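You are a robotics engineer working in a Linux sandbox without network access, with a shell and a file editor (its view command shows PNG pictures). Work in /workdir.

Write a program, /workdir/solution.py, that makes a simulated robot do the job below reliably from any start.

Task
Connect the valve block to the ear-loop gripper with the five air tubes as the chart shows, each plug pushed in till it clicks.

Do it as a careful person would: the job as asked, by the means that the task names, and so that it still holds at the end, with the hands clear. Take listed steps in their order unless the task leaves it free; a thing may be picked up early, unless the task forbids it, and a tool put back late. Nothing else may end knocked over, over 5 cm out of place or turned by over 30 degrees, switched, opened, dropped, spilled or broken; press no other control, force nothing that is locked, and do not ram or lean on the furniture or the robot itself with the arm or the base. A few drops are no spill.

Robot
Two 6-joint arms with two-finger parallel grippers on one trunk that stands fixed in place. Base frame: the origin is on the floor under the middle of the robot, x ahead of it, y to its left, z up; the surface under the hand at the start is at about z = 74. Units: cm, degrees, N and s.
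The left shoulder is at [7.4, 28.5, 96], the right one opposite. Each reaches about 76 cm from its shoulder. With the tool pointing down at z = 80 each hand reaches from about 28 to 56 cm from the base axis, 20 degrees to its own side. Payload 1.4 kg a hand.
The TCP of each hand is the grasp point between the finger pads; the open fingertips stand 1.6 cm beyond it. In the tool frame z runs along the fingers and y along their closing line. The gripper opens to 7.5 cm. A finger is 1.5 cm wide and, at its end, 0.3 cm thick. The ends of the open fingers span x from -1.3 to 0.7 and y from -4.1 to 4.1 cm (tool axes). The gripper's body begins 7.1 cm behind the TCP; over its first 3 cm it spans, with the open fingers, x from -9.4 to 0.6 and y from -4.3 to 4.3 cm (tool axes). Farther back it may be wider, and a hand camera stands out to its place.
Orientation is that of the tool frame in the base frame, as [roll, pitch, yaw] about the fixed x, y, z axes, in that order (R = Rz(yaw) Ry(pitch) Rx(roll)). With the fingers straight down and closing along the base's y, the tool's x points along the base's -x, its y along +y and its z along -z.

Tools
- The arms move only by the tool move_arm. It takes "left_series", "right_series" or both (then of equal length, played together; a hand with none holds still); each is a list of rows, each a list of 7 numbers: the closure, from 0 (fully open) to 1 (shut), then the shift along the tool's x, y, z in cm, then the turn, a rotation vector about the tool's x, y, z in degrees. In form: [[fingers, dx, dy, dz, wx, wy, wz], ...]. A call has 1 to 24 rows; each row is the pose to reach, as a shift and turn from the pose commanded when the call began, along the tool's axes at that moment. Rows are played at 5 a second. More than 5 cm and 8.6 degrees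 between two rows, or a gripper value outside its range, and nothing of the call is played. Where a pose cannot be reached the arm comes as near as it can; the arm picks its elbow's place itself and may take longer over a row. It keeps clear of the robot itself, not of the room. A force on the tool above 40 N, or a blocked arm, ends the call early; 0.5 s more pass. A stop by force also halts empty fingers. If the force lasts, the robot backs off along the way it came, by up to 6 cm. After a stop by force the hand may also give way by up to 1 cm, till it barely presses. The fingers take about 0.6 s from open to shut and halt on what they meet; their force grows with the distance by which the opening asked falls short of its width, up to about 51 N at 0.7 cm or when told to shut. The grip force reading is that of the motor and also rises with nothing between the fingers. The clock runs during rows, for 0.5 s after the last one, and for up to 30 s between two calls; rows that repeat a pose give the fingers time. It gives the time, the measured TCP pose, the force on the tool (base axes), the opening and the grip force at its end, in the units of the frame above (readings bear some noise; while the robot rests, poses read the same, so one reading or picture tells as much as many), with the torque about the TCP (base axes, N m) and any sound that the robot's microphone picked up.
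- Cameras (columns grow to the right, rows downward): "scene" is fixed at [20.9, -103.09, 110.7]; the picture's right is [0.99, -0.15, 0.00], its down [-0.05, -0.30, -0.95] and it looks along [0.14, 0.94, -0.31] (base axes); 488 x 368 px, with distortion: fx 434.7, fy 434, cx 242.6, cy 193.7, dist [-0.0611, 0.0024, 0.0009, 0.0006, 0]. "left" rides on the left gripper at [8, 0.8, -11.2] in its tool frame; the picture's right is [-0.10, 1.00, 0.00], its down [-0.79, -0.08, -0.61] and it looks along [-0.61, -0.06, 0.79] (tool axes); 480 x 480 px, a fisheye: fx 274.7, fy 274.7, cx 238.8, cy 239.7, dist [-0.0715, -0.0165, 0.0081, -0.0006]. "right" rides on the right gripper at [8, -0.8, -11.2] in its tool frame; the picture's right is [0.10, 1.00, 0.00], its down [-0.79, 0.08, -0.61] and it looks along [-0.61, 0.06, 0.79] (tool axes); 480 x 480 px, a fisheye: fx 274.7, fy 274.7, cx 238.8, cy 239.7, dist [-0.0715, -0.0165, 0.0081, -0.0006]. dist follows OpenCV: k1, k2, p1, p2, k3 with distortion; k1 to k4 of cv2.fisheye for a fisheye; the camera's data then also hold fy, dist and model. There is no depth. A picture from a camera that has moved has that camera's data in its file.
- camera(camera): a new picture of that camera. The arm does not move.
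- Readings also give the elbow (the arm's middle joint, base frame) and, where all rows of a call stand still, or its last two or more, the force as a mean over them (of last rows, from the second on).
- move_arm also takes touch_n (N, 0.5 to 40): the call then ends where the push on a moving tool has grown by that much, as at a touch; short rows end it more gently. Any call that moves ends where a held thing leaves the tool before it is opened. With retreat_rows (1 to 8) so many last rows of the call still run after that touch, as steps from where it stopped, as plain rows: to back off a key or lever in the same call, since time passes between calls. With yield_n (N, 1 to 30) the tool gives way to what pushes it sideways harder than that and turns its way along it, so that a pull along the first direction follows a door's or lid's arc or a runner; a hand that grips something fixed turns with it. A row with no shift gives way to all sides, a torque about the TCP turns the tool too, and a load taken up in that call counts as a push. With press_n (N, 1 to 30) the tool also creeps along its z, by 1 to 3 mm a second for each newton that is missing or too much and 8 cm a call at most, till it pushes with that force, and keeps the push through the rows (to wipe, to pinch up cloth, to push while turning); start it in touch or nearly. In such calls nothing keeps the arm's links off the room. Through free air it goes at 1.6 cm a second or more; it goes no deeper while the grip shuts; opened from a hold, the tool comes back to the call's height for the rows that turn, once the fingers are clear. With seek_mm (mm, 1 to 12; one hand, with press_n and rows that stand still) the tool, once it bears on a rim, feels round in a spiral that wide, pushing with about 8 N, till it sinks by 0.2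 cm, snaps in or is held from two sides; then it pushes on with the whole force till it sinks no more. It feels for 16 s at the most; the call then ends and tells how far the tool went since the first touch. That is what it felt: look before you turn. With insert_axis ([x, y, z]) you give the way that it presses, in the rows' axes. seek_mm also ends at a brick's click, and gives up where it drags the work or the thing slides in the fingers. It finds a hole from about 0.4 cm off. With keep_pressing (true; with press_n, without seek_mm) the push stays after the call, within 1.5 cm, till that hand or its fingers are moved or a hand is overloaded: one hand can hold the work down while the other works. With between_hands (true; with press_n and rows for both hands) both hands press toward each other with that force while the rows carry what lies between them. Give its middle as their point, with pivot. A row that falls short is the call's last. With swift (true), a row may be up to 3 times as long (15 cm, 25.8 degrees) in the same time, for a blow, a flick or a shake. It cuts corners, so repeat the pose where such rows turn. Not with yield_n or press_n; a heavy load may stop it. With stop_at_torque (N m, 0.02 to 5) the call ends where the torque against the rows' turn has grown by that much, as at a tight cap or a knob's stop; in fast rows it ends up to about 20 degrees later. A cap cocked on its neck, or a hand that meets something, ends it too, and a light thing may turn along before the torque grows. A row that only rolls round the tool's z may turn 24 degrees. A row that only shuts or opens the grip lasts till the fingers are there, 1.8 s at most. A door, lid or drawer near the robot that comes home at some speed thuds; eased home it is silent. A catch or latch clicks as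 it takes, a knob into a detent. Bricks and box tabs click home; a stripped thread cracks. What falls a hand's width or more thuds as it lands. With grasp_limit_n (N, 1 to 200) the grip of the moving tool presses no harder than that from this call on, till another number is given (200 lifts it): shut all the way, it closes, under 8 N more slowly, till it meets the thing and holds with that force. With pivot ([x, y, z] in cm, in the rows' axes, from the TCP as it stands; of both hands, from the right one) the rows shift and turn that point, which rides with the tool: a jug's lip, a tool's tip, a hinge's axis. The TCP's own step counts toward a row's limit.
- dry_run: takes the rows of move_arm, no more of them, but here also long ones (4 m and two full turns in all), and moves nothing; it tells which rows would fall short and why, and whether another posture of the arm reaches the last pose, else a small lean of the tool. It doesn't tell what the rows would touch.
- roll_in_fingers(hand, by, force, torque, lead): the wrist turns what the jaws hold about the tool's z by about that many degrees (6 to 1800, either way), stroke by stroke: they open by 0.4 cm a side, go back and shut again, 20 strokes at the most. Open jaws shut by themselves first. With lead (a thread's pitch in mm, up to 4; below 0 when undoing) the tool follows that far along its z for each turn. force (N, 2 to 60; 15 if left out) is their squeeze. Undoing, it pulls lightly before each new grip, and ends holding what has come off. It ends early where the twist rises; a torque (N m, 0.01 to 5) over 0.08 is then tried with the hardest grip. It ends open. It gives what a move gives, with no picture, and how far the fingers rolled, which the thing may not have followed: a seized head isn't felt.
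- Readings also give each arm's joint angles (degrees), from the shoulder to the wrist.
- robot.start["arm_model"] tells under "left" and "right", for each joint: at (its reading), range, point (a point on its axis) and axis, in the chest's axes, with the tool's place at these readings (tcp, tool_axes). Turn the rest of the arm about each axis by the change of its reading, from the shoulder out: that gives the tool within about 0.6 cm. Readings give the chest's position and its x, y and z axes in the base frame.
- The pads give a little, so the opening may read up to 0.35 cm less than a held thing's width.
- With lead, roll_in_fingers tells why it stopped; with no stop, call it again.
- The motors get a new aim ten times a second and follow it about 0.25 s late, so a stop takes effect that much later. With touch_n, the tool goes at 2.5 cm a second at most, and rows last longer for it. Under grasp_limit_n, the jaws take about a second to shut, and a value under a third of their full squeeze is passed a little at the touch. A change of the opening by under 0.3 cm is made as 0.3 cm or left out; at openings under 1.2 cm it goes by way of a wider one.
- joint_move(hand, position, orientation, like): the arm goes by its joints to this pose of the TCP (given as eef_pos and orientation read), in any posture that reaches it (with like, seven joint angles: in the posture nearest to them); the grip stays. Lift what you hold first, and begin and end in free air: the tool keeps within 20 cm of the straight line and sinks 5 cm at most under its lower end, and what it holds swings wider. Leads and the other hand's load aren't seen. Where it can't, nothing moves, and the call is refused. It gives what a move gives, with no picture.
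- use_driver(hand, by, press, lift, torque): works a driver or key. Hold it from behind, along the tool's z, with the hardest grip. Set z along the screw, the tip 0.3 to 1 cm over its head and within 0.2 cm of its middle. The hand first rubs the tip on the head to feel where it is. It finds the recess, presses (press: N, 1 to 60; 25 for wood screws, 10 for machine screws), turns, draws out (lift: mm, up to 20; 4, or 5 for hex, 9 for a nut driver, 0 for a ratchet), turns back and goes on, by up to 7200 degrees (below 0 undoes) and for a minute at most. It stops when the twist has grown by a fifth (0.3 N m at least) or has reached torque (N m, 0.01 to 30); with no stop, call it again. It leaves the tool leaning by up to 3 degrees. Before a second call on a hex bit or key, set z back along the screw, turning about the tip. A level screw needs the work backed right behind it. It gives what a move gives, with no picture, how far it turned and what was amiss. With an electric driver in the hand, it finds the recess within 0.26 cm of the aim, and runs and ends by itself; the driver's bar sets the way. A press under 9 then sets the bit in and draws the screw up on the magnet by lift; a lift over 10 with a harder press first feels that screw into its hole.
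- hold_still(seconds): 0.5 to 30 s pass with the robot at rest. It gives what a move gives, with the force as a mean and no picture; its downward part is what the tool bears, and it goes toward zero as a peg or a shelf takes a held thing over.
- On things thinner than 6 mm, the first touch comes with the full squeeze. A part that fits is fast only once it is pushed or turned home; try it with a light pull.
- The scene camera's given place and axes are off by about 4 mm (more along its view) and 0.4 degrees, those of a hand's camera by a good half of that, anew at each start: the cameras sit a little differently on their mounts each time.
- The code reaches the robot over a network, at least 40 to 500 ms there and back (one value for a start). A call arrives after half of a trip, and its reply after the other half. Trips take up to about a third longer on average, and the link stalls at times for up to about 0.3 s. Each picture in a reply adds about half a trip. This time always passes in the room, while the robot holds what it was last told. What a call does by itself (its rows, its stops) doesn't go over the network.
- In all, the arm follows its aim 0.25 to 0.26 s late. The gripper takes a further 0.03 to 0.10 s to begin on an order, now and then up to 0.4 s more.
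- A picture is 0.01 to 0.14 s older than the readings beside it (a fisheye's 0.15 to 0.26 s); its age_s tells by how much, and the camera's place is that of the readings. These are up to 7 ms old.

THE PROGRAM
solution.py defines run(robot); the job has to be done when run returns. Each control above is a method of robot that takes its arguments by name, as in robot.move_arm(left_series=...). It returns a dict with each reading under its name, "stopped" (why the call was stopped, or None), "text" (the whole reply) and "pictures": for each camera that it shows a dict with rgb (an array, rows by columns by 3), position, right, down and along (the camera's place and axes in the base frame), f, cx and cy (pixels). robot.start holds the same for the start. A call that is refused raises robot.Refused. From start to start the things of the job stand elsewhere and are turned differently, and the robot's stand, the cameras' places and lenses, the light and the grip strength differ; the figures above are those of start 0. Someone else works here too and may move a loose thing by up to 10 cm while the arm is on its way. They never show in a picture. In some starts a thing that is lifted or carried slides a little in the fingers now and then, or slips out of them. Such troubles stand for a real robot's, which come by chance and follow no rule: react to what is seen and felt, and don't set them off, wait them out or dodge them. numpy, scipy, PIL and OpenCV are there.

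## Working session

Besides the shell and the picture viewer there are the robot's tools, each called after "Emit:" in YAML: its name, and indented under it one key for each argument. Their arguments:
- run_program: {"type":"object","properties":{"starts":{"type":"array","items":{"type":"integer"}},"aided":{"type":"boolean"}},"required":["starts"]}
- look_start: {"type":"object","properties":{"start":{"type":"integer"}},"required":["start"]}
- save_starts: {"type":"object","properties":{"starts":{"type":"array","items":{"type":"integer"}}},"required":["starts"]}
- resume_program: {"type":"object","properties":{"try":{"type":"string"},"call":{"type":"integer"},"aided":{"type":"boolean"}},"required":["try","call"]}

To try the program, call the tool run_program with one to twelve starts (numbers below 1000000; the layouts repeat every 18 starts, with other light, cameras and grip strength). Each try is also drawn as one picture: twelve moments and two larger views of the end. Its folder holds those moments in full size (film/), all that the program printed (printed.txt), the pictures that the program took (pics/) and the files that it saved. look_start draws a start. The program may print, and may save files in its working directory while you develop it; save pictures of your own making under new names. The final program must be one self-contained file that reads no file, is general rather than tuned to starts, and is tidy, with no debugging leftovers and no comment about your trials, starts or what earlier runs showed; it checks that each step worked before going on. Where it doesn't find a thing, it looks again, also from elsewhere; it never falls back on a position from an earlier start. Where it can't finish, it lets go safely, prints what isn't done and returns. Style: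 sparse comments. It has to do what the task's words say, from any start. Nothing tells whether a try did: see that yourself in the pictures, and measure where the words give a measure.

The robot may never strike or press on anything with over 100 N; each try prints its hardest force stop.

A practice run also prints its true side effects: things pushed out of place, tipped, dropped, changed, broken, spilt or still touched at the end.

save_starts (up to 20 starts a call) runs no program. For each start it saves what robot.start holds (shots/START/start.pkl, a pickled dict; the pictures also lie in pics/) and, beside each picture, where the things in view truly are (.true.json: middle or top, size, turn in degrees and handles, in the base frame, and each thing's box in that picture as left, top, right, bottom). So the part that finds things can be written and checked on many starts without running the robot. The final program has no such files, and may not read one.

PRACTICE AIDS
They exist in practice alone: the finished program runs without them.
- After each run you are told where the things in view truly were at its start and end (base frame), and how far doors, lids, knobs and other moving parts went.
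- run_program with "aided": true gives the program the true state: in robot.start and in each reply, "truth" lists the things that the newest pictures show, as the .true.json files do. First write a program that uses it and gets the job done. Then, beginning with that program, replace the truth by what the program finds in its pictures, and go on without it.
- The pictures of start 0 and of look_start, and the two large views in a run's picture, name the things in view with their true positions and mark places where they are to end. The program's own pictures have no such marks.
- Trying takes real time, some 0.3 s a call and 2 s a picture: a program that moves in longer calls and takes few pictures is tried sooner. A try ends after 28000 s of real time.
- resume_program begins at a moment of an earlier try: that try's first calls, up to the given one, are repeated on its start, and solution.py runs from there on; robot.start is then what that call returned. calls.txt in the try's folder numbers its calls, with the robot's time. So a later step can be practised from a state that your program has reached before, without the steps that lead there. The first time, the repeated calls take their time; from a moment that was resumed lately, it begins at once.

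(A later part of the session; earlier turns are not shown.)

```bash
cd /workdir && sed -n 1,420p src/e_job.py
```

```text
class Job:
    SLAB = (Pose(np.zeros(3), np.eye(3)), np.array([-20, -43, STAND_FOOT]), np.array([STAND, 43, 86]))

    def __init__(self, robot):
        self.link = Link(robot)
        self.arms = [Arm(self.link, "left", Block("valve")), Arm(self.link, "right", Block("gripper"))]
        self.reset()  #D

    def reset(self):  #D
        self.hand = hand_points(WIDE)
        self.seated, self.begun = set(), set()
        self.rounds, self.tidied, self.failures = Counter(), Counter(), Counter()
        self.views, self.loose, self.missed = [], [], []
        self.holding = None

    # ---- moving

    def play(self, plans, pace=1.0, hold=0):
        """Run the arms' aims together."""
        series = {arm: arm.steps(aims, pace) for arm, aims in plans.items()}
        count = max(map(len, series.values())) + hold
        for first in range(0, count, 24):
            part = {arm: (aims + aims[-1:] * count)[first:min(first + 24, count)] for arm, aims in series.items()}
            reply = self.link.call("move_arm", **{f"{arm.side}_series": arm.rows(aims) for arm, aims in part.items()})
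            DBG.move(reply)  #D
            for arm, aims in part.items():
                arm.note(reply)
                arm.aim = arm.q if reply["stopped"] else aims[-1]
            if reply["stopped"]:
                raise Stop(f"a move was stopped: {reply['stopped']}")

    def boxes(self, margin=0.0):
        return [box for arm in self.arms if arm.block.pose for box in arm.block.boxes(margin)]

    def clearance(self, tool):
        """The hand's distance from the blocks, the chart and the robot's stand, and its body's from the table."""
        points = tool.at(self.hand)
        gaps = [np.maximum(low - pose.local(points), pose.local(points) - high).max(1).min()
                for pose, low, high in self.boxes() + [self.SLAB]]
        return min(*gaps, points[self.hand[:, 2] < -5, 2].min() - TABLE)

    def follow(self, paths, pace=1.0):
        ways = {arm: path[-1] - ([arm.q] + path)[-2] for arm, path in paths.items()}
        self.play({arm: arm.lead(path) for arm, path in paths.items()}, pace)
        for arm, path in paths.items():
            miss = np.linalg.norm(arm.tool().p - arm.tool(path[-1]).p)
            DBG.lag(arm, path[-1])  #D
            arm.learn_sag(ways[arm])
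            if miss > 3:
                raise Trouble(f"the {arm.side} hand fell short by {miss:.1f} cm")

    def go(self, arm, *poses):
        self.follow({arm: [arm.need(pose) for pose in poses]}, 0.7)

    def route(self, arm, pose):
        """A joint path to this pose, over as much extra height as keeps the hand clear, or else by the perch."""
        goal, here = arm.need(pose), arm.tool()
        room = min(2.5, self.clearance(here), self.clearance(pose)) - 0.3
        floor = min(here.p[2], pose.p[2], TABLE + 8) - 0.5
        rises = ((0, 0), (4, 0), (0, 4), (4, 4), (9, 4), (4, 9), (9, 9), (14, 14))
        for via, (first, last) in itertools.product(([], [self.perch(arm)]), rises):
            stops = [here.moved(UP * first)] * (first > 0) + via + [pose.moved(UP * last)] * (last > 0)
            path = [arm.reach(stop) for stop in stops] + [goal]
            if all(q is not None for q in path):
                tools = (arm.tool(q) for a, b in zip([arm.q] + path, path) for q in np.linspace(a, b, 10))
                if all(self.clearance(tool) > room and tool.p[2] > floor for tool in tools):
                    return path
        raise Trouble(f"no clear way for the {arm.side} hand")

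    def travel(self, goals):
        """Take the hands to these poses. A hand that has none gets out of the way first."""
        for idle in (arm for arm in self.arms if arm not in goals):
            places = [p for arm, pose in goals.items() for p in (pose.p, arm.tool().p)]
            rest = self.perch(idle, outwards=12 * any(abs(p[1] - self.perch(idle).p[1]) < 22 for p in places))
            if np.linalg.norm(idle.tool().p - rest.p) > 3:
                self.follow({idle: self.route(idle, rest)})
        self.follow({arm: self.route(arm, pose) for arm, pose in goals.items()})

    def grip(self, arm, width):
        arm.open_to(width)
        self.play({arm: [arm.aim]}, hold=3)

    def release(self, arm):
        self.holding = None
        self.grip(arm, NARROW)

    @staticmethod
    def perch(arm, ahead=0, outwards=0, up=0, tilt=0):
        return Pose(np.array([34. + ahead, -6 + (28 + outwards) * arm.sign, 99 + up]), tool_turn(180, -tilt))

    # ---- finding the blocks

    def prepare(self):
        """Find each block, and calibrate each arm and its camera on it."""
        views = {arm: [arm.view(self.link.start["pictures"][arm.side])] for arm in self.arms}
        for shift in ([0, 0, 0], [-5, 5, 2], [3, -5, 0], [-4, 11, 4], [-4, -11, 4]):
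            self.travel({arm: Pose(np.array([41, -9.5 + 14 * arm.sign, 94]) + shift, tool_turn(180, -25))
                         for arm in self.arms})
            for arm in self.arms:
                views[arm].append(arm.look())
                pose = None if arm.block.pose else arm.block.search(views[arm][-1])
                if pose:
                    arm.sight(views[arm][-1], pose)
                    arm.block.pose = pose
                    arm.calibrate_joints()
            if all(arm.block.pose for arm in self.arms):
                break
        else:
            raise Trouble("a block was not found")
        for place, swing, tilt in (([-5, 0, 10], 0, -55), ([-6, 4, 11], -25, -35)):
            self.travel({arm: Pose(arm.block.pose.at(np.multiply(place, [1, arm.sign, 1])),
                                   tool_turn(arm.block.pose.yaw + 180 + swing * arm.sign, tilt)) for arm in self.arms})
            for arm in self.arms:
                view = arm.look()
                views[arm].append(view)
                pose = arm.block.locate(view, arm.block.pose, 8) or arm.block.search(view)
                if pose:
                    arm.sight(view, pose)
                    arm.calibrate_joints()
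        self.travel({arm: self.perch(arm, -4, 0, -6, -6) for arm in self.arms})
        for arm in self.arms:
            views[arm].append(arm.look())
            arm.calibrate_mount(views[arm])
            arm.calibrate_joints()
            arm.calibrate_place(arm.look())

    # ---- finding the plugs

    def missing(self):
        return [(colour, arm) for arm in self.arms for colour in arm.block.order() if (colour, arm.side) not in self.seated]

    def find(self, colour, arm):
        """Survey the table for the end of this tube that goes to this arm's block, from several places if need be."""
        self.views, seen, outer = [], [], None
        ends = sum(c == colour for c, _ in self.missing())
        for place in ((0, 0, 0, 0), (7, -7, -4, 22), (-4, 9, -2, 0), (7, 8, -4, 22), (-5, -8, -2, 0)):
            goals = {a: self.perch(a, *place) for a in self.arms}
            goals = {a: pose for a, pose in goals.items()
                     if np.linalg.norm(a.tool().p - pose.p) > 2 and a.reach(pose) is not None}
            for a in goals:
                a.open_to(NARROW)
            if goals:
                self.travel(goals)
            for a in self.arms:
                self.views.append(a.look())
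                seen += self.views[-1].plugs([37, a.tool().p[1]], (23, 34), self.boxes(0.5))
            seen = distinct(seen, lambda plug: np.linalg.norm(plug.p - plug.view.camera.p) / 100 - plug.score)
            self.loose = [plug for plug in seen if plug.score > 0.6]
            DBG.survey(self.loose)  #D
            same = [plug for plug in seen if plug.colour == colour][:ends]
            outer = max(same, key=lambda plug: plug.p[1] * arm.sign, default=None)
            if outer and len(same) < ends and level(outer.heading)[1] * arm.sign < 0.7:
                outer = None
            if outer and outer.score > 0.6 and (min(p.score for p in same) > 0.6 or level(outer.heading)[1] * arm.sign > 0.7):
                break
        return outer

    def refind(self, arm, plug):
        view = arm.look()
        near = view.plugs(plug.p, (13, 13), self.boxes(0.2), [plug.colour])
        for other in near:
            if np.linalg.norm(other.p - plug.p) < 2 and level(other.heading) @ level(plug.heading) < -0.85 \
                    and other.score < plug.score - 0.15:
                other.heading += 180
        DBG.plug(arm, plug, near)  #D
        return min(near, key=lambda other: np.linalg.norm(other.p - plug.p) - 10 * other.score, default=None)

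    # ---- picking

    @staticmethod
    def grasp_pose(plug, grasp):
        """The tool's pose with the fingertips down on the table beside the plug."""
        R = tool_turn(plug.heading + grasp.swing, grasp.tilt, grasp.lean)
        R = R @ turn([0, DBG.pick_tilt * (grasp.tilt == TILT), 0])  #D
        tips = box_points([-1.0, -NARROW / 2 - 0.2, 1.6], [0.7, NARROW / 2 + 0.2, 1.6]) @ R.T
        p = plug.p - R @ plug.held_at(grasp)
        if isinstance(plug, Stretch) or not grasp.suits_port:
            p = p + R[:, 2] * (TABLE - p[2] - tips[:, 2].min()) / R[2, 2]
        return Pose(p, R)

    @staticmethod
    def hover(pose):
        return pose.moved(1.5 * UP - 5 * pose.R[:, 2])

    def feasible(self, arm, plug, grasp, margin=1.0):
        pose = self.grasp_pose(plug, grasp)
        poses = (pose, self.hover(pose))
        return all(self.clearance(p) > 0.6 * margin for p in poses) and \
            all(arm.reach(p, 4 * margin) is not None for p in poses)

    def port_grasp(self, arm, plug, margin=1.0):
        grasps = (Grasp(swing) for swing in (0, 9, -9, 17, -17))
        return next((grasp for grasp in grasps if self.feasible(arm, plug, grasp, margin)), None)

    def any_grasp(self, arm, *places):
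        """The most natural grasp that works at all these places. A tube bends, but slips under leaning fingers."""
        tube = isinstance(places[0], Stretch)
        options = itertools.product(range(-45 - 15 * tube, 46 + 15 * tube, 15), (0, 180), (0, 18, -18, TILT),
                                    (0,) if tube else (0, 12, -12))
        options = sorted(options, key=lambda o: abs(o[0]) + o[1] / 9 + abs(o[2] - 10) / 3 + 1.5 * abs(o[3]))
        grasps = (Grasp(swing + flip, tilt, lean) for swing, flip, tilt, lean in options)
        return next((grasp for grasp in grasps if all(self.feasible(arm, place, grasp) for place in places)), None)

    def plug_under_hand(self, place, grasp, opening):
        """Another plug that the fingers or the hand's underside would come down on."""
        for other in self.loose:
            s, t, _ = (other.p - place.p) @ turn(UP * (place.heading + grasp.swing))
            reach = 3 + (0.3 * grasp.tilt if grasp.tilt > 25 else 0.1 * grasp.tilt)
            if -reach < s < 1.5 and abs(t) < opening / 2 + 1.25 + 0.2 * abs(s) \
                    and (other.colour != place.colour or isinstance(place, Stretch)):
                return other
        return None

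    def obstacle(self, plug, grasp, opening):
        """The colour and place of another tube or plug that lies where the hand goes."""
        other = self.plug_under_hand(plug, grasp, opening)
        if other:
            return other.colour, other.p
        return plug.view.in_the_way(plug, plug.heading + grasp.swing, opening, self.boxes(0.2))

    def approach(self, arm, plug, plan):
        """Hover over the plug, following it where it was moved. Returns the grasp, or None where there is none."""
        arm.open_to(NARROW)
        for _ in range(4):
            grasp = plan(arm, plug)
            if grasp is None:
                return None
            self.travel({arm: self.hover(self.grasp_pose(plug, grasp))})
            seen = self.refind(arm, plug)
            if seen is None:
                raise Trouble(f"the {plug.colour} plug is not where it was")
            settled = np.linalg.norm(seen.p - plug.p) < 2.5 and level(seen.heading) @ level(plug.heading) > 0.97
            plug.p, plug.heading, plug.score, plug.view = seen.p, seen.heading, seen.score, seen.view
            if settled:
                return plan(arm, plug)
        raise Trouble(f"the {plug.colour} plug does not stay put")

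    def straddle(self, arm, plug, grasp):
        """Lower the open fingers round the plug till they touch the table.

        Returns how far the hand stays above its aim, or None where it does not come to rest in the right place.
        """
        exact = grasp.suits_port and not isinstance(plug, Stretch)
        back = UP if exact else -self.grasp_pose(plug, grasp).R[:, 2]
        way = arm.run_up(self.grasp_pose(plug, grasp), 2.4 * back)
        trail, height, lead, touched = arm.trail(way), 1.5, 0, False
        axes = turn(UP * (plug.heading + 180 * round(grasp.swing / 180))).T[:2]
        for _ in range(7):
            pose = self.grasp_pose(plug, grasp).moved(height * back + lead * axes[0])
            try:
                self.play({arm: arm.glide(pose, way, trail)}, 0.7)
            except Stop:
                height, touched = height + 0.3, True
                continue
            shift = plug.shift_in(arm.look(), axes)
            if shift is None:
                return None
            plug.p = plug.p + shift @ axes
            error = self.grasp_pose(plug, grasp).p - arm.tool().p
            along, across = axes @ error
            gap = arm.tool().p[2] - pose.p[2]
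            print("   glide", round(height, 2), shift, round(float(DBG.front), 2), "err", axes @ error, "gap", gap.round(2), DBG.truth(plug.colour, plug.p))  #D
            if height > 1:
                trail = arm.aim - arm.q
                if np.linalg.norm(error + height * back) < 1.2:
                    height = arm.touch
            elif gap < 0.09 and height > -1.3 and not touched:
                height -= 0.25
            elif (-0.25 < along < 0.4 if exact else abs(along) < 0.7) and abs(across) < 0.5 and gap < 1:
                arm.touch = min(height + 0.15 * (gap > 0.3), -0.3)
                return gap
            else:
                # The hand may press down on the tube and so drive the plug ahead of it.
                lead = shift[0] if 0.4 < shift[0] < 1.2 else 0
        return None

    def pick(self, arm, plug, grasp):
        """Returns how far the plug's axis is likely to lie short of its usual depth in the fingers."""
        wide = grasp.opening + WIDE - NARROW
        arm.open_to(grasp.opening if grasp.lean or self.obstacle(plug, grasp, wide) else wide)
        gap = self.straddle(arm, plug, grasp)
        pose = self.grasp_pose(plug, grasp)
        if gap is not None:
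            self.holding = arm, plug, grasp
            self.grip(arm, 0)
            print("   width", arm.width, arm.tool().p - pose.p, tuple(grasp))  #D
        self.go(arm, pose.moved(1.5 * UP), self.hover(pose))
        if gap is None:
            raise Trouble(f"the fingers do not get round the {plug.colour} plug")
        self.check_grip()
        return 0.32 - 0.65 * gap - 0.6 * (arm.width - 1.46)

    def check_grip(self):
        arm, plug, _ = self.holding
        if not 1.05 < arm.width < 1.8:
            raise Trouble(f"the grip on the {plug.colour} plug reads {arm.width} cm")

    # ---- shifting tubes

    def stretches(self, colour, near):
        """Free stretches of this tube in the survey's pictures, the nearest first."""
        found = [spot for view in self.views
                 for spot in view.stretches(colour, [37, view.tool.p[1]], (23, 30), self.boxes(0.5))]
        return sorted(found, key=lambda spot: np.linalg.norm(spot.p - near))

    def drag(self, moves):
        """Pinch a tube at the first of these stretches that a hand gets at, and move it by the shift given with it."""
        for spot, shift in [move for move in moves if self.may_drag(*move)][:50]:
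            goal = replace(spot, p=spot.p + shift)
            for arm in sorted(self.arms, key=lambda a: abs(a.points[0, 1] - spot.p[1])):
                grasp = abs(arm.points[0, 1] - spot.p[1]) < 42 and self.any_grasp(arm, spot, goal)
                if grasp and not any(self.plug_under_hand(place, grasp, grasp.opening) for place in (spot, goal)):
                    print("   drag", spot.colour, spot.p[:2], round(spot.heading), shift[:2], arm.side, tuple(grasp))  #D
                    self.missed.append(spot.p)
                    self.pinch(arm, spot, grasp, shift)
                    self.missed.pop()
                    return True
        return False

    def may_drag(self, spot, shift):
        """Not where that failed before, next to a plug, towards the stand or away from where the tube is plugged in."""
        goal = spot.p + shift
        ports = [arm.block.pose.at(arm.block.port_of(spot.colour)) for arm in self.arms
                 if (spot.colour, arm.side) in self.seated]
        return (goal[0] > min(STAND + 4, spot.p[0])
                and all(np.linalg.norm(spot.p - p) > 3 for p in self.missed)
                and all(np.linalg.norm(spot.p - plug.p) > 4 for plug in self.loose)
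                and all(np.linalg.norm(goal - p) - np.linalg.norm(spot.p - p) < 3 + np.linalg.norm(spot.p - p) / 8 for p in ports))

    def pinch(self, arm, spot, grasp, shift):
        arm.open_to(grasp.opening)
        self.travel({arm: self.hover(self.grasp_pose(spot, grasp))})
        near = arm.look().stretches(spot.colour, spot.p, (4, 4), self.boxes(0.2))
        if near:
            seen = min(near, key=lambda other: np.linalg.norm(other.p - spot.p))
            across = level(seen.heading + 90)
            spot.p = spot.p + across * ((seen.p - spot.p) @ across)
        if self.straddle(arm, spot, grasp) is None:
            raise Trouble(f"the fingers do not get round the {spot.colour} tube")
        pose = self.grasp_pose(spot, grasp)
        try:
            self.grip(arm, 0)
            print("   pinched", len(near), arm.width, arm.tool().p - pose.p)  #D
            if not 0.05 < arm.width < 0.6:
                raise Trouble(f"the fingers missed the {spot.colour} tube")
            for step in np.linspace(0, shift, int(np.linalg.norm(shift) / 3.2) + 2)[1:]:
                self.go(arm, pose.moved(1.8 * UP + step - unit(shift)), pose.moved(1.8 * UP + step))
                if np.linalg.norm(arm.tool().p - pose.p - 1.8 * UP - step) > 1.8:
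                    raise Trouble(f"the {spot.colour} tube is taut")
            self.go(arm, pose.moved(0.6 * UP + shift))
        finally:
            self.grip(arm, NARROW)
        self.go(arm, self.hover(pose.moved(shift)))

    def make_room(self, plug, colour, place):
        """Move the tube that is in the way away from the plug, or else the plug's own tube away from it."""
        self.tidied[plug.colour] += 1
        moves = []
        for tube, sense, near in ((colour, 1, place), (plug.colour, -1, plug.p)):
            for spot in self.stretches(tube, near):
                across, distance = level(spot.heading + 90), np.linalg.norm(spot.p - near)
                shift = across * np.copysign(4 + 0.2 * distance, sense * (place - plug.p) @ across)
                moves.append((distance + 5 * ((sense < 0) == self.tidied[plug.colour] % 2), spot, shift))
        return self.drag([move[1:] for move in sorted(moves, key=lambda move: move[0]) if move[0] < 22])

    def pull_out(self, colour, arm, plug):
        """Pull a plug that is hidden or hard to get at towards the middle of the table, by its tube."""
        middle = (STAND + 5 + arm.block.pose.p[0] - FRONT) / 2
        near = plug.p if plug else np.array([middle, arm.block.pose.p[1] + 12 * arm.sign, TABLE])
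        moves = []
        for spot in self.stretches(colour, near):
            ahead = np.copysign(np.clip(1.5 * abs(middle - spot.p[0]), 5, 9), middle - (plug or spot).p[0])
            moves.append((spot, np.array([ahead, 0 if plug else 5 * arm.sign, 0])))
        if not self.drag(moves):
            self.missed.clear()
            raise Trouble(f"no hand gets at the {colour} plug for the {arm.block.kind} block")

    # ---- laying down

    def free_spot(self, arm, plug, carrier, grasp):
        """A bare place nearby from which this arm can take the plug to its port."""
        step = 0.25
        grid = plane(np.array([34., -10., TABLE + 0.3]), [1, 0, 0], [0, 1, 0], 22, 52, step)
        bare, nearest = np.zeros(grid.shape[:2], np.uint8), np.full(grid.shape[:2], np.inf)
        for view in self.views:
            distance = np.linalg.norm(grid - view.camera.p, axis=2)
            use = (view.sample(view.table_part(self.boxes()), grid) > 0.9) & (distance < nearest)
            bare[use], nearest[use] = view.sample(view.tints[-1], grid)[use] < 0.8, distance[use]
        room = cv2.distanceTransform(bare, cv2.DIST_L2, 5) * step
        room = cv2.erode(room, np.ones((1, 17), np.uint8))
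        inwards = np.maximum(0, (plug.p[1] - grid[..., 1]) * arm.sign)
        cost = np.linalg.norm(grid - plug.p, axis=2) + inwards + 12 * np.maximum(0, 3.5 - room) + 100 * (room < 2)
        for other in self.arms:
            if (plug.colour, other.side) in self.seated:
                port = other.block.pose.at(other.block.port_of(plug.colour))
                cost += 10 * np.maximum(0, np.linalg.norm(grid - port, axis=2) - 44)
        places, cost = grid[::6, ::6].reshape(-1, 3), cost[::6, ::6].ravel()
        # A bent tube turns its plug back to where it pointed, so that heading should be in reach there too.
        for headings, count in (([plug.heading], 60), ([], 300)):
            for k in np.argsort(cost)[:count]:
                spot, *sprung = (Plug(plug.colour, np.r_[places[k, :2], LYING], heading, 1, None)
                                 for heading in [90 * arm.sign] + headings)
                if self.feasible(arm, spot, Grasp(), 2.5) and self.feasible(carrier, spot, grasp) \
                        and all(self.port_grasp(arm, other, 1.5) for other in sprung):
                    return spot
        return None

    def lay_down(self, arm, anywhere=True):
        """Lay the held plug on a free spot, for this arm to take, or else back where it was."""
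        carrier, plug, grasp = self.holding
        grasp = grasp._replace(swing=180 * round(grasp.swing / 180))
        spot = anywhere and self.free_spot(arm, plug, carrier, grasp)
        pose = self.grasp_pose(spot, grasp) if spot else self.grasp_pose(plug, self.holding[2])
        print("   lay", pose.p, bool(spot))  #D
        self.travel({carrier: self.hover(pose)})
        self.play({carrier: carrier.lead([carrier.need(pose.moved(UP * h)) for h in (1.3, 0)])}, 0.5)
        self.release(carrier)
        self.go(carrier, pose.moved(1.5 * UP), self.hover(pose))

    # ---- plugging in
```

```bash
cd /workdir && sed -n 420,700p src/e_job.py
```

```text
    # ---- plugging in

    def stem_tip(self, view, colour, otherwise):
        """Where the held plug's stem ends, in the tool frame."""
        shift = view.front_shift(colour, view.tool.at(HELD), view.tool.R @ AXIS, view.tool.R[:, 1], 0.72, 0.3)
        print("   held", shift, round(float(DBG.front), 2))  #D
        if shift is not None and not -0.4 < shift[0] < 0.6:
            raise Trouble(f"the {colour} plug sits badly in the fingers")
        return otherwise if shift is None else HELD + AXIS * (shift[0] + STEM_TIP)

    def enter(self, arm, port, stem, tilt, expected):
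        """Feel for the port's mouth with the stem's tip. How deep the plug sits in the fingers does not show."""
        self.begun.add((port.colour, arm.side))
        way = arm.run_up(port.pose(stem, [0, 0, 0], tilt), 2.4 * UP)
        trail, lead = arm.trail(way), 0.1
        places = np.arange(-1.2, 1.25, 0.05)
        odds = 1 / (1 + ((places - expected) / 0.2) ** 2)
        for _ in range(10):
            place = places[np.convolve(odds, np.hanning(11), "same").argmax()]
            self.play({arm: arm.glide(port.pose(stem, [place - lead, 0, 0.8], tilt), way, trail)}, 0.7)
            self.check_grip()
            if port.measure(stem)[2] < 0.15:
                trail = trail - way / 3
                continue
            trail = arm.aim - arm.q
            aims = arm.glide(port.pose(stem, [place - lead, 0, -0.35], tilt), way, trail)
            self.play({arm: aims + [aims[-1] + arm.pressing(force) for force in (0, 1.5, 3, 5, 7)]}, 0.7)
            print("   aim", round(place, 2), round(lead, 2))  #D
            tip = port.measure(stem)
            if tip[2] < -0.3:
                return tip
            # A tip that misses slides a little way on; one that has sunk a little is on the mouth's chamfer.
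            near = np.exp(-(np.hypot(places - tip[0] + 0.1, tip[1]) / 0.35) ** 4)
            odds *= 0.4 + near if tip[2] < -0.11 else 1.05 - near
            lead = np.clip(lead + 0.5 * (tip[0] - 0.15 - place), -0.3, 0.5)
            self.play({arm: [aims[-1]]}, 0.7)
        raise Trouble(f"the {port.colour} plug does not find its port")

    @property
    def clicked(self):
        return self.link.clicks > 0

    def push(self, arm, pose):
        """Press harder and harder till the plug clicks, and then pull lightly."""
        home, limit = arm.need(pose) + arm.sag, arm.strongest_push()
        aims = [home]
        with suppress(Stop):
            for force in [*range(15, limit - 1, 5), limit]:
                self.play({arm: aims + [home + arm.pressing(force)]}, 0.5, 2)
                aims = []
                print("   push", force, "of", limit, arm.tool().p - arm.tool(home).p)  #D
                if self.clicked:
                    break
        self.play({arm: [home - arm.pressing(2.5 * self.clicked)]}, 0.8, 1)

    def seat(self, arm, port, stem, tilts, enough, needed):
        """Push the plug home, or deep enough, and return its depth. One that is askew jams till it is tilted back."""
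        for tilt in tilts:
            pose = port.pose(port.point(-0.45 * UP), -UP * (0.45 + STEM + port.offset(stem)[2]), tilt)
            if arm.reach(pose) is not None:
                print("   seat", tilt)  #D
                self.push(arm, pose)
                if port.measure(stem)[2] < -enough or self.clicked:
                    break
        if port.offset(stem)[2] > -needed and not self.clicked:
            raise Trouble(f"the {port.colour} plug jams in its port")
        return -port.offset(stem)[2]

    def regrip(self, arm, port, depth):
        """Take a plug that stands in its port higher up and more steeply, which gives more force.

        Returns the tool's tilt and the stem's tip in the tool frame.
        """
        edge = np.array([0.1, 0, 1.6])
        for tilt in (60, 52, 44, TILT):
            grip = UP * (STEM - depth + 0.85 + 0.6 * np.cos(np.radians(tilt)))
            if all(arm.reach(port.pose(edge, grip + UP * z, tilt), 3) is not None for z in (-0.6, 5)):
                break
        print("   regrip", tilt, depth)  #D
        self.release(arm)
        self.go(arm, port.pose(edge, grip + UP, tilt))
        way = arm.run_up(port.pose(edge, grip, tilt), 2.0 * UP)
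        trail = arm.trail(way)
        port.measure(edge)
        for _ in range(3):
            self.play({arm: arm.glide(port.pose(edge, grip, tilt), way, trail)}, 0.7)
            trail = arm.aim - arm.q
            if np.abs(port.measure(edge) - grip).max() < 0.3:
                break
        in_front = port.frame.at(port.place + [-12, 0, LYING - BLOCK_TOP])
        self.holding = arm, Plug(port.colour, in_front, 90 * arm.sign, 1, None), Grasp()
        self.grip(arm, 0)
        self.check_grip()
        port.measure(edge)
        return tilt, port.point(-depth * UP)

    def withdraw(self, arm):
        """Lift the hand, with more and more force as long as something holds it back."""
        low = arm.tool()
        raised = next((q for q in (arm.reach(low.moved(UP * h)) for h in (3.5, 2.5, 2)) if q is not None), arm.q)
        with suppress(Stop):
            for force in (0, 4, 8, 12, 16):
                self.play({arm: [raised + arm.sag - arm.pressing(force)]}, 0.5, 1)
                print("   pull", force, arm.tool().p - low.p)  #D
                if arm.tool().p[2] > low.p[2] + 1.6:
                    break
        self.play({arm: [raised + arm.sag]}, 0.5, 1)

    def sweep(self, arm, port, stem, tilt, side):
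        """Rake a tube that lies at the port off the block's top, with the held plug's stem."""
        way = ([0.9, 0.6, 2.5], [1.0, 0.6, -0.1], [-2, 0.7, -0.1], [-4.5, 1.5, -0.1], [-6, 2.5, -1.2], [-6, 2.5, 4], [-1, 0, 4])
        self.follow({arm: [arm.need(port.pose(stem, np.multiply(p, [1, side, 1]), tilt)) for p in way]}, 0.3)
        port.measure(stem)

    def rises(self, arm, colours):
        """How far these plugs stand above their seats. A tube in the line of sight reads too high, so look again."""
        here, rises = arm.tool(), dict.fromkeys(colours, np.nan)
        for aside in (0, 4, -4):
            if aside and arm.reach(here.moved([0, aside, 1])) is not None:
                self.go(arm, here.moved([0, aside, 1]))
            view = arm.look()
            pose = arm.block.locate(view, arm.block.pose)
            if pose:
                rises = {colour: np.fmin(rise, arm.block.rise(view, pose, colour)) for colour, rise in rises.items()}
                print("   rises", {c: round(float(r), 2) for c, r in rises.items()}, [DBG.truth(c, view.tool.p)[5:] for c in rises])  #D
                if all(rise < PLAY for rise in rises.values()):
                    break
        return rises

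    def let_go(self, arm, port):
        self.release(arm)
        self.go(arm, *(arm.tool().moved(port.frame.R @ way) for way in ([-2.5, 0, 1], [-6, 0, 8])))

    def settle(self, arm, port):
        """See whether the plug in this port is home. One that stays high has a tube under it, which is raked away."""
        for side in (1, -1, 0):
            rise = np.nan_to_num(self.rises(arm, [port.colour])[port.colour], nan=0 if self.clicked else 0.4)
            if self.clicked and (rise < PLAY or not side):
                break
            port.measure(HELD)
            tilt, stem = self.regrip(arm, port, STEM - rise)
            if not side:
                raise Trouble(f"the {port.colour} plug does not go home")
            self.withdraw(arm)
            self.link.clicks = int(port.measure(stem)[2] < 0)
            if not self.clicked:
                self.sweep(arm, port, stem, tilt, side * arm.sign)
                self.enter(arm, port, stem, tilt, 0)
            self.seat(arm, port, stem, tilt + SWAYS, STEM + 1, 0.9)
            self.let_go(arm, port)
        self.seated.add((port.colour, arm.side))
        self.link.clicks = 0

    def insert(self, arm, colour, expected):
        port, stem = Port(arm, colour), self.stem_tip(arm.look(), colour, HELD + AXIS * STEM_TIP)
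        self.travel({arm: port.pose(stem, [-1, 0, 5])})
        self.check_grip()
        port.measure(stem)
        stem = self.stem_tip(port.view, colour, stem)
        misfit = self.enter(arm, port, stem, TILT, expected + np.median(arm.misfits))[0] - expected
        side = 1 if misfit < np.median(arm.misfits) else -1
        print("   misfit", round(misfit, 2), "expected", round(expected, 2), "usual", np.median(arm.misfits).round(2))  #D
        arm.misfits.append(misfit)
        depth = self.seat(arm, port, stem, TILT + side * np.array([0, 7, -7]), 0.82, 0.65)
        if not self.clicked:
            tilt, stem = self.regrip(arm, port, depth)
            self.seat(arm, port, stem, tilt + side * SWAYS, 1.12, 0.9)
        self.let_go(arm, port)
        self.settle(arm, port)

    # ---- the whole job

    def connect(self, colour, arm):
        """Plug in this end of the tube, or take a step that makes that possible."""
        plug = self.find(colour, arm)
        DBG.task(self, arm, plug, colour)  #D
        if (plug is None or plug.score < 0.6) and (colour, arm.side) in self.begun and not self.seen_empty(colour, arm):
            return self.take_up(colour, arm)
        other = self.arms[arm is self.arms[0]]
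        plans = ((arm, self.port_grasp), (arm, self.any_grasp), (other, self.any_grasp))
        for carrier, plan in plans if plug and self.failures[colour] < 2 else ():
            grasp = self.approach(carrier, plug, plan)
            if grasp:
                obstacle = self.obstacle(plug, grasp, grasp.opening)
                if obstacle and self.tidied[colour] < 4 and self.make_room(plug, *obstacle):
                    return
                self.tidied[colour] = 0
                expected = self.pick(carrier, plug, grasp)
                self.failures[colour] = 0
                if carrier is other or not grasp.suits_port:
                    return self.lay_down(arm)
                return self.insert(arm, colour, expected)
        self.failures[colour] = 0
        self.pull_out(colour, arm, plug)

    def seen_empty(self, colour, arm):
        return any(arm.block.is_empty(view, colour) for view in self.views[self.arms.index(arm)::2])

    def take_up(self, colour, arm):
        """Go on with a plug that was left standing in its port."""
        self.begun.discard((colour, arm.side))
        port = Port(arm, colour)
        self.travel({arm: port.pose(HELD, [-6, 0, 9])})
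        self.settle(arm, port)

    def recover(self, arm):
        """Back off from where a step failed, and put down what is still held."""
        for a in self.arms:
            if a.tool().p[2] < BLOCK_TOP + 6:
                with suppress(Trouble):
                    self.withdraw(a)
        for anywhere in (True, False):
            if self.holding and self.holding[0].width > 0.1:
                with suppress(Trouble):
                    self.lay_down(arm, anywhere)
        if self.holding:
            with suppress(Trouble):
                self.release(self.holding[0])

    def check(self):
        """With the hands clear, look whether a plug has come out again."""
        self.travel({arm: self.perch(arm) for arm in self.arms})
        self.views = [arm.look() for arm in self.arms]
        self.seated -= {(colour, arm.side) for arm in self.arms for colour in COLOURS if self.seen_empty(colour, arm)}

    def inspect(self, arm):
        """Look along the block for plugs that have crept up since they were pushed in."""
        self.travel({arm: Port(arm, arm.block.order()[2]).pose(HELD, [-6, 0, 10])})
        rises = self.rises(arm, [colour for colour, side in self.seated if side == arm.side])
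        self.seated -= {(colour, arm.side) for colour, rise in rises.items() if rise > PLAY}

    def attempt(self, colour, arm):
        self.link.clicks = 0
        try:
            self.connect(colour, arm)
        except Trouble as trouble:
            print("Trying again:", trouble)
            self.failures[colour] += 1
            self.recover(arm)
        if self.link.clicks < 0:
            before = len(self.seated)
            self.check()
            if len(self.seated) == before:
                self.seated -= {(colour, other.side) for other in self.arms}

    def work(self):
        self.prepare()
        for patience in (10, 16, 22):
            while pair := next((pair for pair in self.missing() if self.rounds[pair] < patience), None):
                self.rounds[pair] += 1
                if sum(self.rounds.values()) > DBG.rounds: return  #D
                self.attempt(*pair)
            for arm in self.arms if patience == 10 else ():
                with suppress(Trouble):
                    self.inspect(arm)
            self.check()
            if not self.missing():
                break


def run(robot):
    job = Job(robot)
    DBG.begin(job)  #D
    try:
        job.work()
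    except Trouble as trouble:
        print("Stopped:", trouble)
    finally:  #D
        DBG.end(job)  #D
    for colour, arm in job.missing():
        print(f"Not done: the {colour} tube at the {arm.block.kind} block")
```

```bash
cd /workdir && cat src/d_arm.py
```

```text
class Link:
    """The robot's controls, with a count of the plugs heard to click in less those heard to pop out."""

    def __init__(self, robot):
        self.robot, self.start, self.clicks = robot, robot.start, 0

    def call(self, control, **arguments):
        try:
            reply = getattr(self.robot, control)(**arguments)
        except self.robot.Refused as refusal:
            raise Trouble(f"{control} was refused: {refusal}")
        heard = "".join(line for line in reply["text"].splitlines() if line.startswith("heard"))
        self.clicks += heard.count("snap") - heard.count("pop")
        if heard and control == "camera": print("   !! camera", heard)  #D
        return reply


class Arm:
    """Kinematics, calibration and the commanded pose of one arm.

    Joint vectors are as the motors read them; poses are true ones, that is with the calibrated joint offsets.
    """

    JOINTS = [0, 1, 3, 4, 5, 6]
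    STIFFNESS = np.array([67, 67, 67, 8.3, 8.3, 8.3])
    FRICTION = np.array([0.17, 0.72, 0.55, 0.27, 0.35, 0.25])
    FINGERTIPS = np.array([[0.69, -3.96, 1.6], [0.69, 3.96, 1.6]])
    FINGERS = [[(242, 199), (233, 201), (219, 232), (146, 316), (140, 345), (242, 345)],
               [(235, 199), (244, 201), (258, 228), (316, 276), (342, 330), (235, 345)]]

    def __init__(self, link, side, block):
        self.link, self.side, self.block = link, side, block
        self.sign = 1 if side == "left" else -1
        start, model = link.start, link.start["arm_model"][side]
        chest = Pose(np.array(start["chest position"]), np.array(start["chest axes"]).T)
        self.zero, self.limits = (np.array(model[key])[self.JOINTS] for key in ("at", "range"))
        self.points = chest.at(np.array(model["point"])[self.JOINTS])
        self.axes = np.array([unit(chest.R @ model["axis"][j]) for j in self.JOINTS])
        self.home = Pose(chest.at(model["tcp"]), Rotation.from_matrix(chest.R @ np.array(model["tool_axes"]).T).as_matrix())
        self.offset, self.shift = np.zeros(6), np.zeros(3)
        self.sag = np.zeros(6)
        self.closure = 0.0
        self.touch = -0.5
        self.note(start)
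        self.aim = self.q
        picture, tool = start["pictures"][side], self.tool()
        axes = Rotation.from_matrix(np.c_[picture["right"], picture["down"], picture["along"]]).as_matrix()
        self.mount = Pose(tool.local(picture["position"]), tool.R.T @ axes)
        self.finger_shift = np.zeros(2)
        self.sightings = []
        self.misfits = [0.0]

    def chain(self, q):
        """The tool's pose at these angles, and a point and the axis of each joint."""
        link, points, axes = Pose(np.zeros(3), np.eye(3)), [], []
        for point, R, axis in zip(self.points, turn(self.axes * (q - self.zero)[:, None]), self.axes):
            points.append(link.at(point))
            axes.append(link.R @ axis)
            link = Pose(link.at(point - R @ point), link.R @ R)
        return Pose(link.at(self.home.p), link.R @ self.home.R), np.array(points), np.array(axes)

    def angles(self, pose, q):
        for _ in range(40):
            tool, points, axes = self.chain(q)
            error = np.r_[pose.p - tool.p, np.radians(turn_of(pose.R @ tool.R.T)) * 15]
            if np.linalg.norm(error) < 0.002:
                return q
            J = np.r_[np.cross(axes, tool.p - points).T, 15 * axes.T]
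            step = np.degrees(np.linalg.solve(J.T @ J + 0.3 * np.eye(6), J.T @ error))
            q = q + step * min(1, 25 / np.abs(step).max())
        return None

    def tool(self, q=None):
        return self.chain((self.q if q is None else q) + self.offset)[0].moved(self.shift)

    def reach(self, pose, margin=1.0):
        """Joint angles for this pose, or None where they come closer than the margin to a limit."""
        bearing = np.degrees(np.arctan2(*(pose.p - self.points[0])[1::-1]))
        q = self.angles(pose.moved(-self.shift), np.array([-bearing, 25, 85, 50, 90, 0]))
        if q is not None:
            q = q - self.offset
            if np.minimum(q - self.limits[:, 0], self.limits[:, 1] - q).min() >= margin:
                return q
        return None

    def need(self, pose):
        q = self.reach(pose)
        if q is None:
            raise Trouble(f"the {self.side} arm does not reach {pose.p.round(1)}")
        return q

    def note(self, reply):
        read = np.array(reply[f"{self.side}_joint angles"])[self.JOINTS]
        pose = Pose(np.array(reply[f"{self.side}_eef_pos"]),
                    Rotation.from_euler("xyz", reply[f"{self.side}_orientation"], degrees=True).as_matrix())
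        q = self.angles(pose, read)
        self.q = read if q is None else q
        self.width = reply[f"{self.side}_grip_width"]

    def open_to(self, width):
        self.closure = float(np.clip(1 - width / 7.5, 0, 1))

    def trail(self, way):
        """How far the joints stay behind their aims when they move this way."""
        return self.sag + self.FRICTION * np.sign(way) * (np.abs(way) > 0.05)

    def lead(self, path):
        return [q + self.trail(q - last) for last, q in zip([self.q] + path, path)]

    def learn_sag(self, way):
        """After a move through free air; a wide gap means that the command is not where it was thought to be."""
        gap = self.aim - self.q - self.trail(way)
        self.aim = self.aim - (gap - np.clip(gap, -0.9, 0.9))
        self.sag = np.clip(self.sag + 0.2 * np.clip(gap, -0.6, 0.6) * (np.abs(way) > 2), -1, 1)

    def run_up(self, pose, back):
        """A last stretch of the way to this pose along which no joint stands still, as a change of angles."""
        q = self.need(pose)
        tool, points, axes = self.chain(q + self.offset)
        J = np.r_[np.cross(axes, tool.at(HELD) - points).T * np.pi / 180, axes.T]
        ways = [np.linalg.solve(J, np.r_[-back, spin]) for spin in itertools.product((0, -2, 2, -4, 4), repeat=3)]
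        ways = [way for way in ways if np.all((q - way > self.limits[:, 0]) & (q - way < self.limits[:, 1]))] or ways[:1]
        return max(ways, key=lambda way: np.minimum(np.abs(way) / [1, 1.6, 2, 2.5, 2.5, 1.5], 1).sum() - 0.02 * np.abs(way).sum())

    def glide(self, pose, way, trail):
        """Aims for a steady approach. Short steps stick and slip; this ends the same way each time."""
        q = self.need(pose)
        return [q - way] * 2 + [q - way * left + trail for left in np.linspace(5 / 6, 0, 6)]

    def pressing(self, force):
        """What to add to the aims so that the soft joints press a held plug straight down with this force."""
        tool, points, axes = self.chain(self.q + self.offset)
        torques = np.cross(axes, tool.at(HELD) - points) @ (-UP * force) / 100
        return np.degrees(torques / self.STIFFNESS)

    def strongest_push(self):
        """Beyond this force the aim would lie in the robot's stand, or so far off that the arm counts as blocked."""
        here = self.chain(self.q)[0]
        for force in range(12, 28):
            aim = self.chain(self.q + self.pressing(force + 1))[0]
            if aim.at(self.mount.p)[0] < STAND + 2.1 or np.linalg.norm(turn_of(aim.R @ here.R.T)) > 39.5:
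                return force
        return 28

    def steps(self, aims, pace):
        """The aims, with as many between them as the row limits ask for."""
        out, last = [], self.aim
        for aim in aims:
            for count in itertools.count(1):
                between = [last + (aim - last) * k / count for k in range(count + 1)]
                poses = [self.chain(q)[0] for q in between]
                if all(np.linalg.norm(b.p - a.p) < 4.5 * pace and np.linalg.norm(turn_of(a.R.T @ b.R)) < 8.2 * pace
                       for a, b in zip(poses, poses[1:])):
                    break
            out += between[1:]
            last = aim
        return out

    def rows(self, aims):
        start = self.chain(self.aim)[0]
        poses = [self.chain(aim)[0] for aim in aims]
        return [[self.closure, *map(float, start.local(pose.p)), *map(float, turn_of(start.R.T @ pose.R))] for pose in poses]

    def view(self, picture, q=None):
        tool = self.tool(q)
        spread = self.width * np.array([9.5, -0.8])
        hand = [np.array(finger) + way * spread for finger, way in zip(self.FINGERS, (-1, 1))]
        hand.append(np.array([(85., 316.), (400, 316), (400, 480), (85, 480)]))
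        hand = [(outline - [239.5, 0]) * [self.sign, 1] + [239.5, 0] + self.finger_shift for outline in hand]
        return View(picture, Pose(tool.at(self.mount.p), tool.R @ self.mount.R), tool, hand)

    def look(self):
        reply = self.link.call("camera", camera=self.side)
        DBG.picture(self, reply)  #D
        return self.view(reply["pictures"][self.side])

    def calibrate_mount(self, views):
        """Place the camera by where the open fingertips show; the brightest of several pictures sets them off."""
        light = np.max([view.rgb.max(2) for view in views], 0)
        light = cv2.resize(light, None, fx=4, fy=4, interpolation=cv2.INTER_CUBIC)
        view = views[-1]
        expected = view.project(view.tool.at(self.FINGERTIPS))
        tips = []
        for x, y in np.int32(4 * expected):
            window = light[y - 44:y + 56, x - 40:x + 40]
            _, labels = cv2.connectedComponents(np.uint8(window < np.percentile(window, [8, 80]).mean()))
            finger = labels == np.bincount(labels[-1], labels[-1] > 0).argmax()
            top = finger.any(1).argmax()
            tips.append([(x - 39.5 + np.nonzero(finger[top:top + 14])[1].mean()) / 4 - 0.5, (y - 44 + top) / 4 - 0.5])
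        across = [np.eye(3) - np.outer(ray, ray) for ray in view.rays(tips) @ view.tool.R]
        place = np.linalg.solve(sum(across), sum(A @ tip for A, tip in zip(across, self.FINGERTIPS)))
        print(self.side, "mount", place - self.mount.p)  #D
        if np.linalg.norm(place - self.mount.p) < 1.0:
            self.mount.p = place
            self.finger_shift = np.mean(tips - expected, 0)

    def sight(self, view, block_pose):
        """Remember where the camera stood as seen from the block."""
        self.sightings.append((self.q, Pose(block_pose.local(view.camera.p), block_pose.R.T @ view.camera.R)))

    def calibrate_joints(self):
        """Fit the joint offsets and the level block's place to all sightings."""
        def block_pose(x):
            return Pose(np.array([x[6], x[7], BLOCK_TOP]), turn(UP * x[8]))

        def errors(x):
            out, block = [x[:6] / [0.5, 0.6, 0.6, 3, 3, 3]], block_pose(x)
            for q, camera in self.sightings:
                tool = self.chain(q + x[:6])[0]
                out += [(tool.at(self.mount.p) - block.at(camera.p)) / 0.2,
                        turn_of(tool.R @ self.mount.R @ (block.R @ camera.R).T) / 0.6]
            return np.concatenate(out)

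        fit = least_squares(errors, np.r_[self.offset, self.block.pose.p[:2], self.block.pose.yaw], loss="soft_l1")
        self.offset, self.block.pose = fit.x[:6], block_pose(fit.x)
        print(self.side, "offsets", self.offset, "block", fit.x[6:], "res", np.abs(fit.fun[6:6 + 6 * len(self.sightings)]).reshape(-1, 6).max(0))  #D

    def calibrate_place(self, view):
        """The block does not tell how far ahead the hand truly is; the edge of the robot's stand does."""
        edges = []
        for y in np.clip(view.camera.p[1], -28, 28) + np.array([-7, 7]):
            grid = plane(np.array([STAND_EDGE, y, STAND_FOOT]), [1, 0, 0], [0, 1, 0], 4, 2, 0.05)
            grey = np.median(view.sample(view.grey, grid), 1)
            k = np.convolve(grey, np.repeat([1, -1], 12), "valid").argmax() + 12
            if view.sample(view.open_part, grid)[k - 12].all() and grey[k + 6] > 1.6 * grey[k - 7]:
                edges.append(grid[k, 0, 0])
        print(self.side, "edges", edges)  #D
        if edges:
            self.shift = np.array([np.clip(STAND_EDGE - np.mean(edges), -2.5, 2.5), 0, 0])
            self.block.pose = self.block.pose.moved(self.shift)


class Port:
    """A port as the arm's camera sees it. Offsets count from its mouth, in the block's axes."""

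    def __init__(self, arm, colour):
        self.arm, self.colour, self.place = arm, colour, arm.block.port_of(colour)
        self.frame, self.view = arm.block.pose, None

    def measure(self, point):
        """Take a picture; returns the offset of this point of the tool."""
        view = self.view = self.arm.look()
        block = self.arm.block
        self.frame = block.locate(view, self.frame) or block.locate(view, block.pose) or self.frame
        DBG.port(self, view, point)  #D
        return self.offset(point)

    def offset(self, point):
        return self.frame.local(self.view.tool.at(point)) - self.place

    def point(self, offset):
        """The point of the tool that was at this offset when last measured."""
        return self.view.tool.local(self.frame.at(self.place + offset))

    def pose(self, point, offset, tilt=TILT):
        """The tool's pose, in front of the block, that brings this point of it to this offset."""
        R = self.frame.R @ tool_turn(180, tilt - 90)
        return Pose(self.frame.at(self.place + offset) - R @ point, R)


def hand_points(width):
    """Points on the outside of the hand and its camera, in the tool frame."""
    z = np.arange(1.6, -20, -1.0)
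    knots = [-20, -11, -10, -7.1, -5.5, -2.5, 1.6]
    back = np.interp(z, knots, [-8.5, -8.5, -9.4, -9.4, -7, -4.4, -1.0])
    half = np.interp(z, knots, [4, 4, 4.6, 4.4, width / 2 + 2.4, width / 2 + 1.7, width / 2 + 0.3])
    points = [(b + (0.7 - b) * u, h * v, depth) for depth, b, h in zip(z, back, half)
              for u in np.linspace(0, 1, 6) for v in (-1, -0.5, 0, 0.5, 1) if u in (0, 1) or abs(v) == 1]
    return np.array(points + list(itertools.product(np.arange(1.5, 11, 1.5), (-2.6, 0, 2.6), (-14.5, -12, -9.8))))
```

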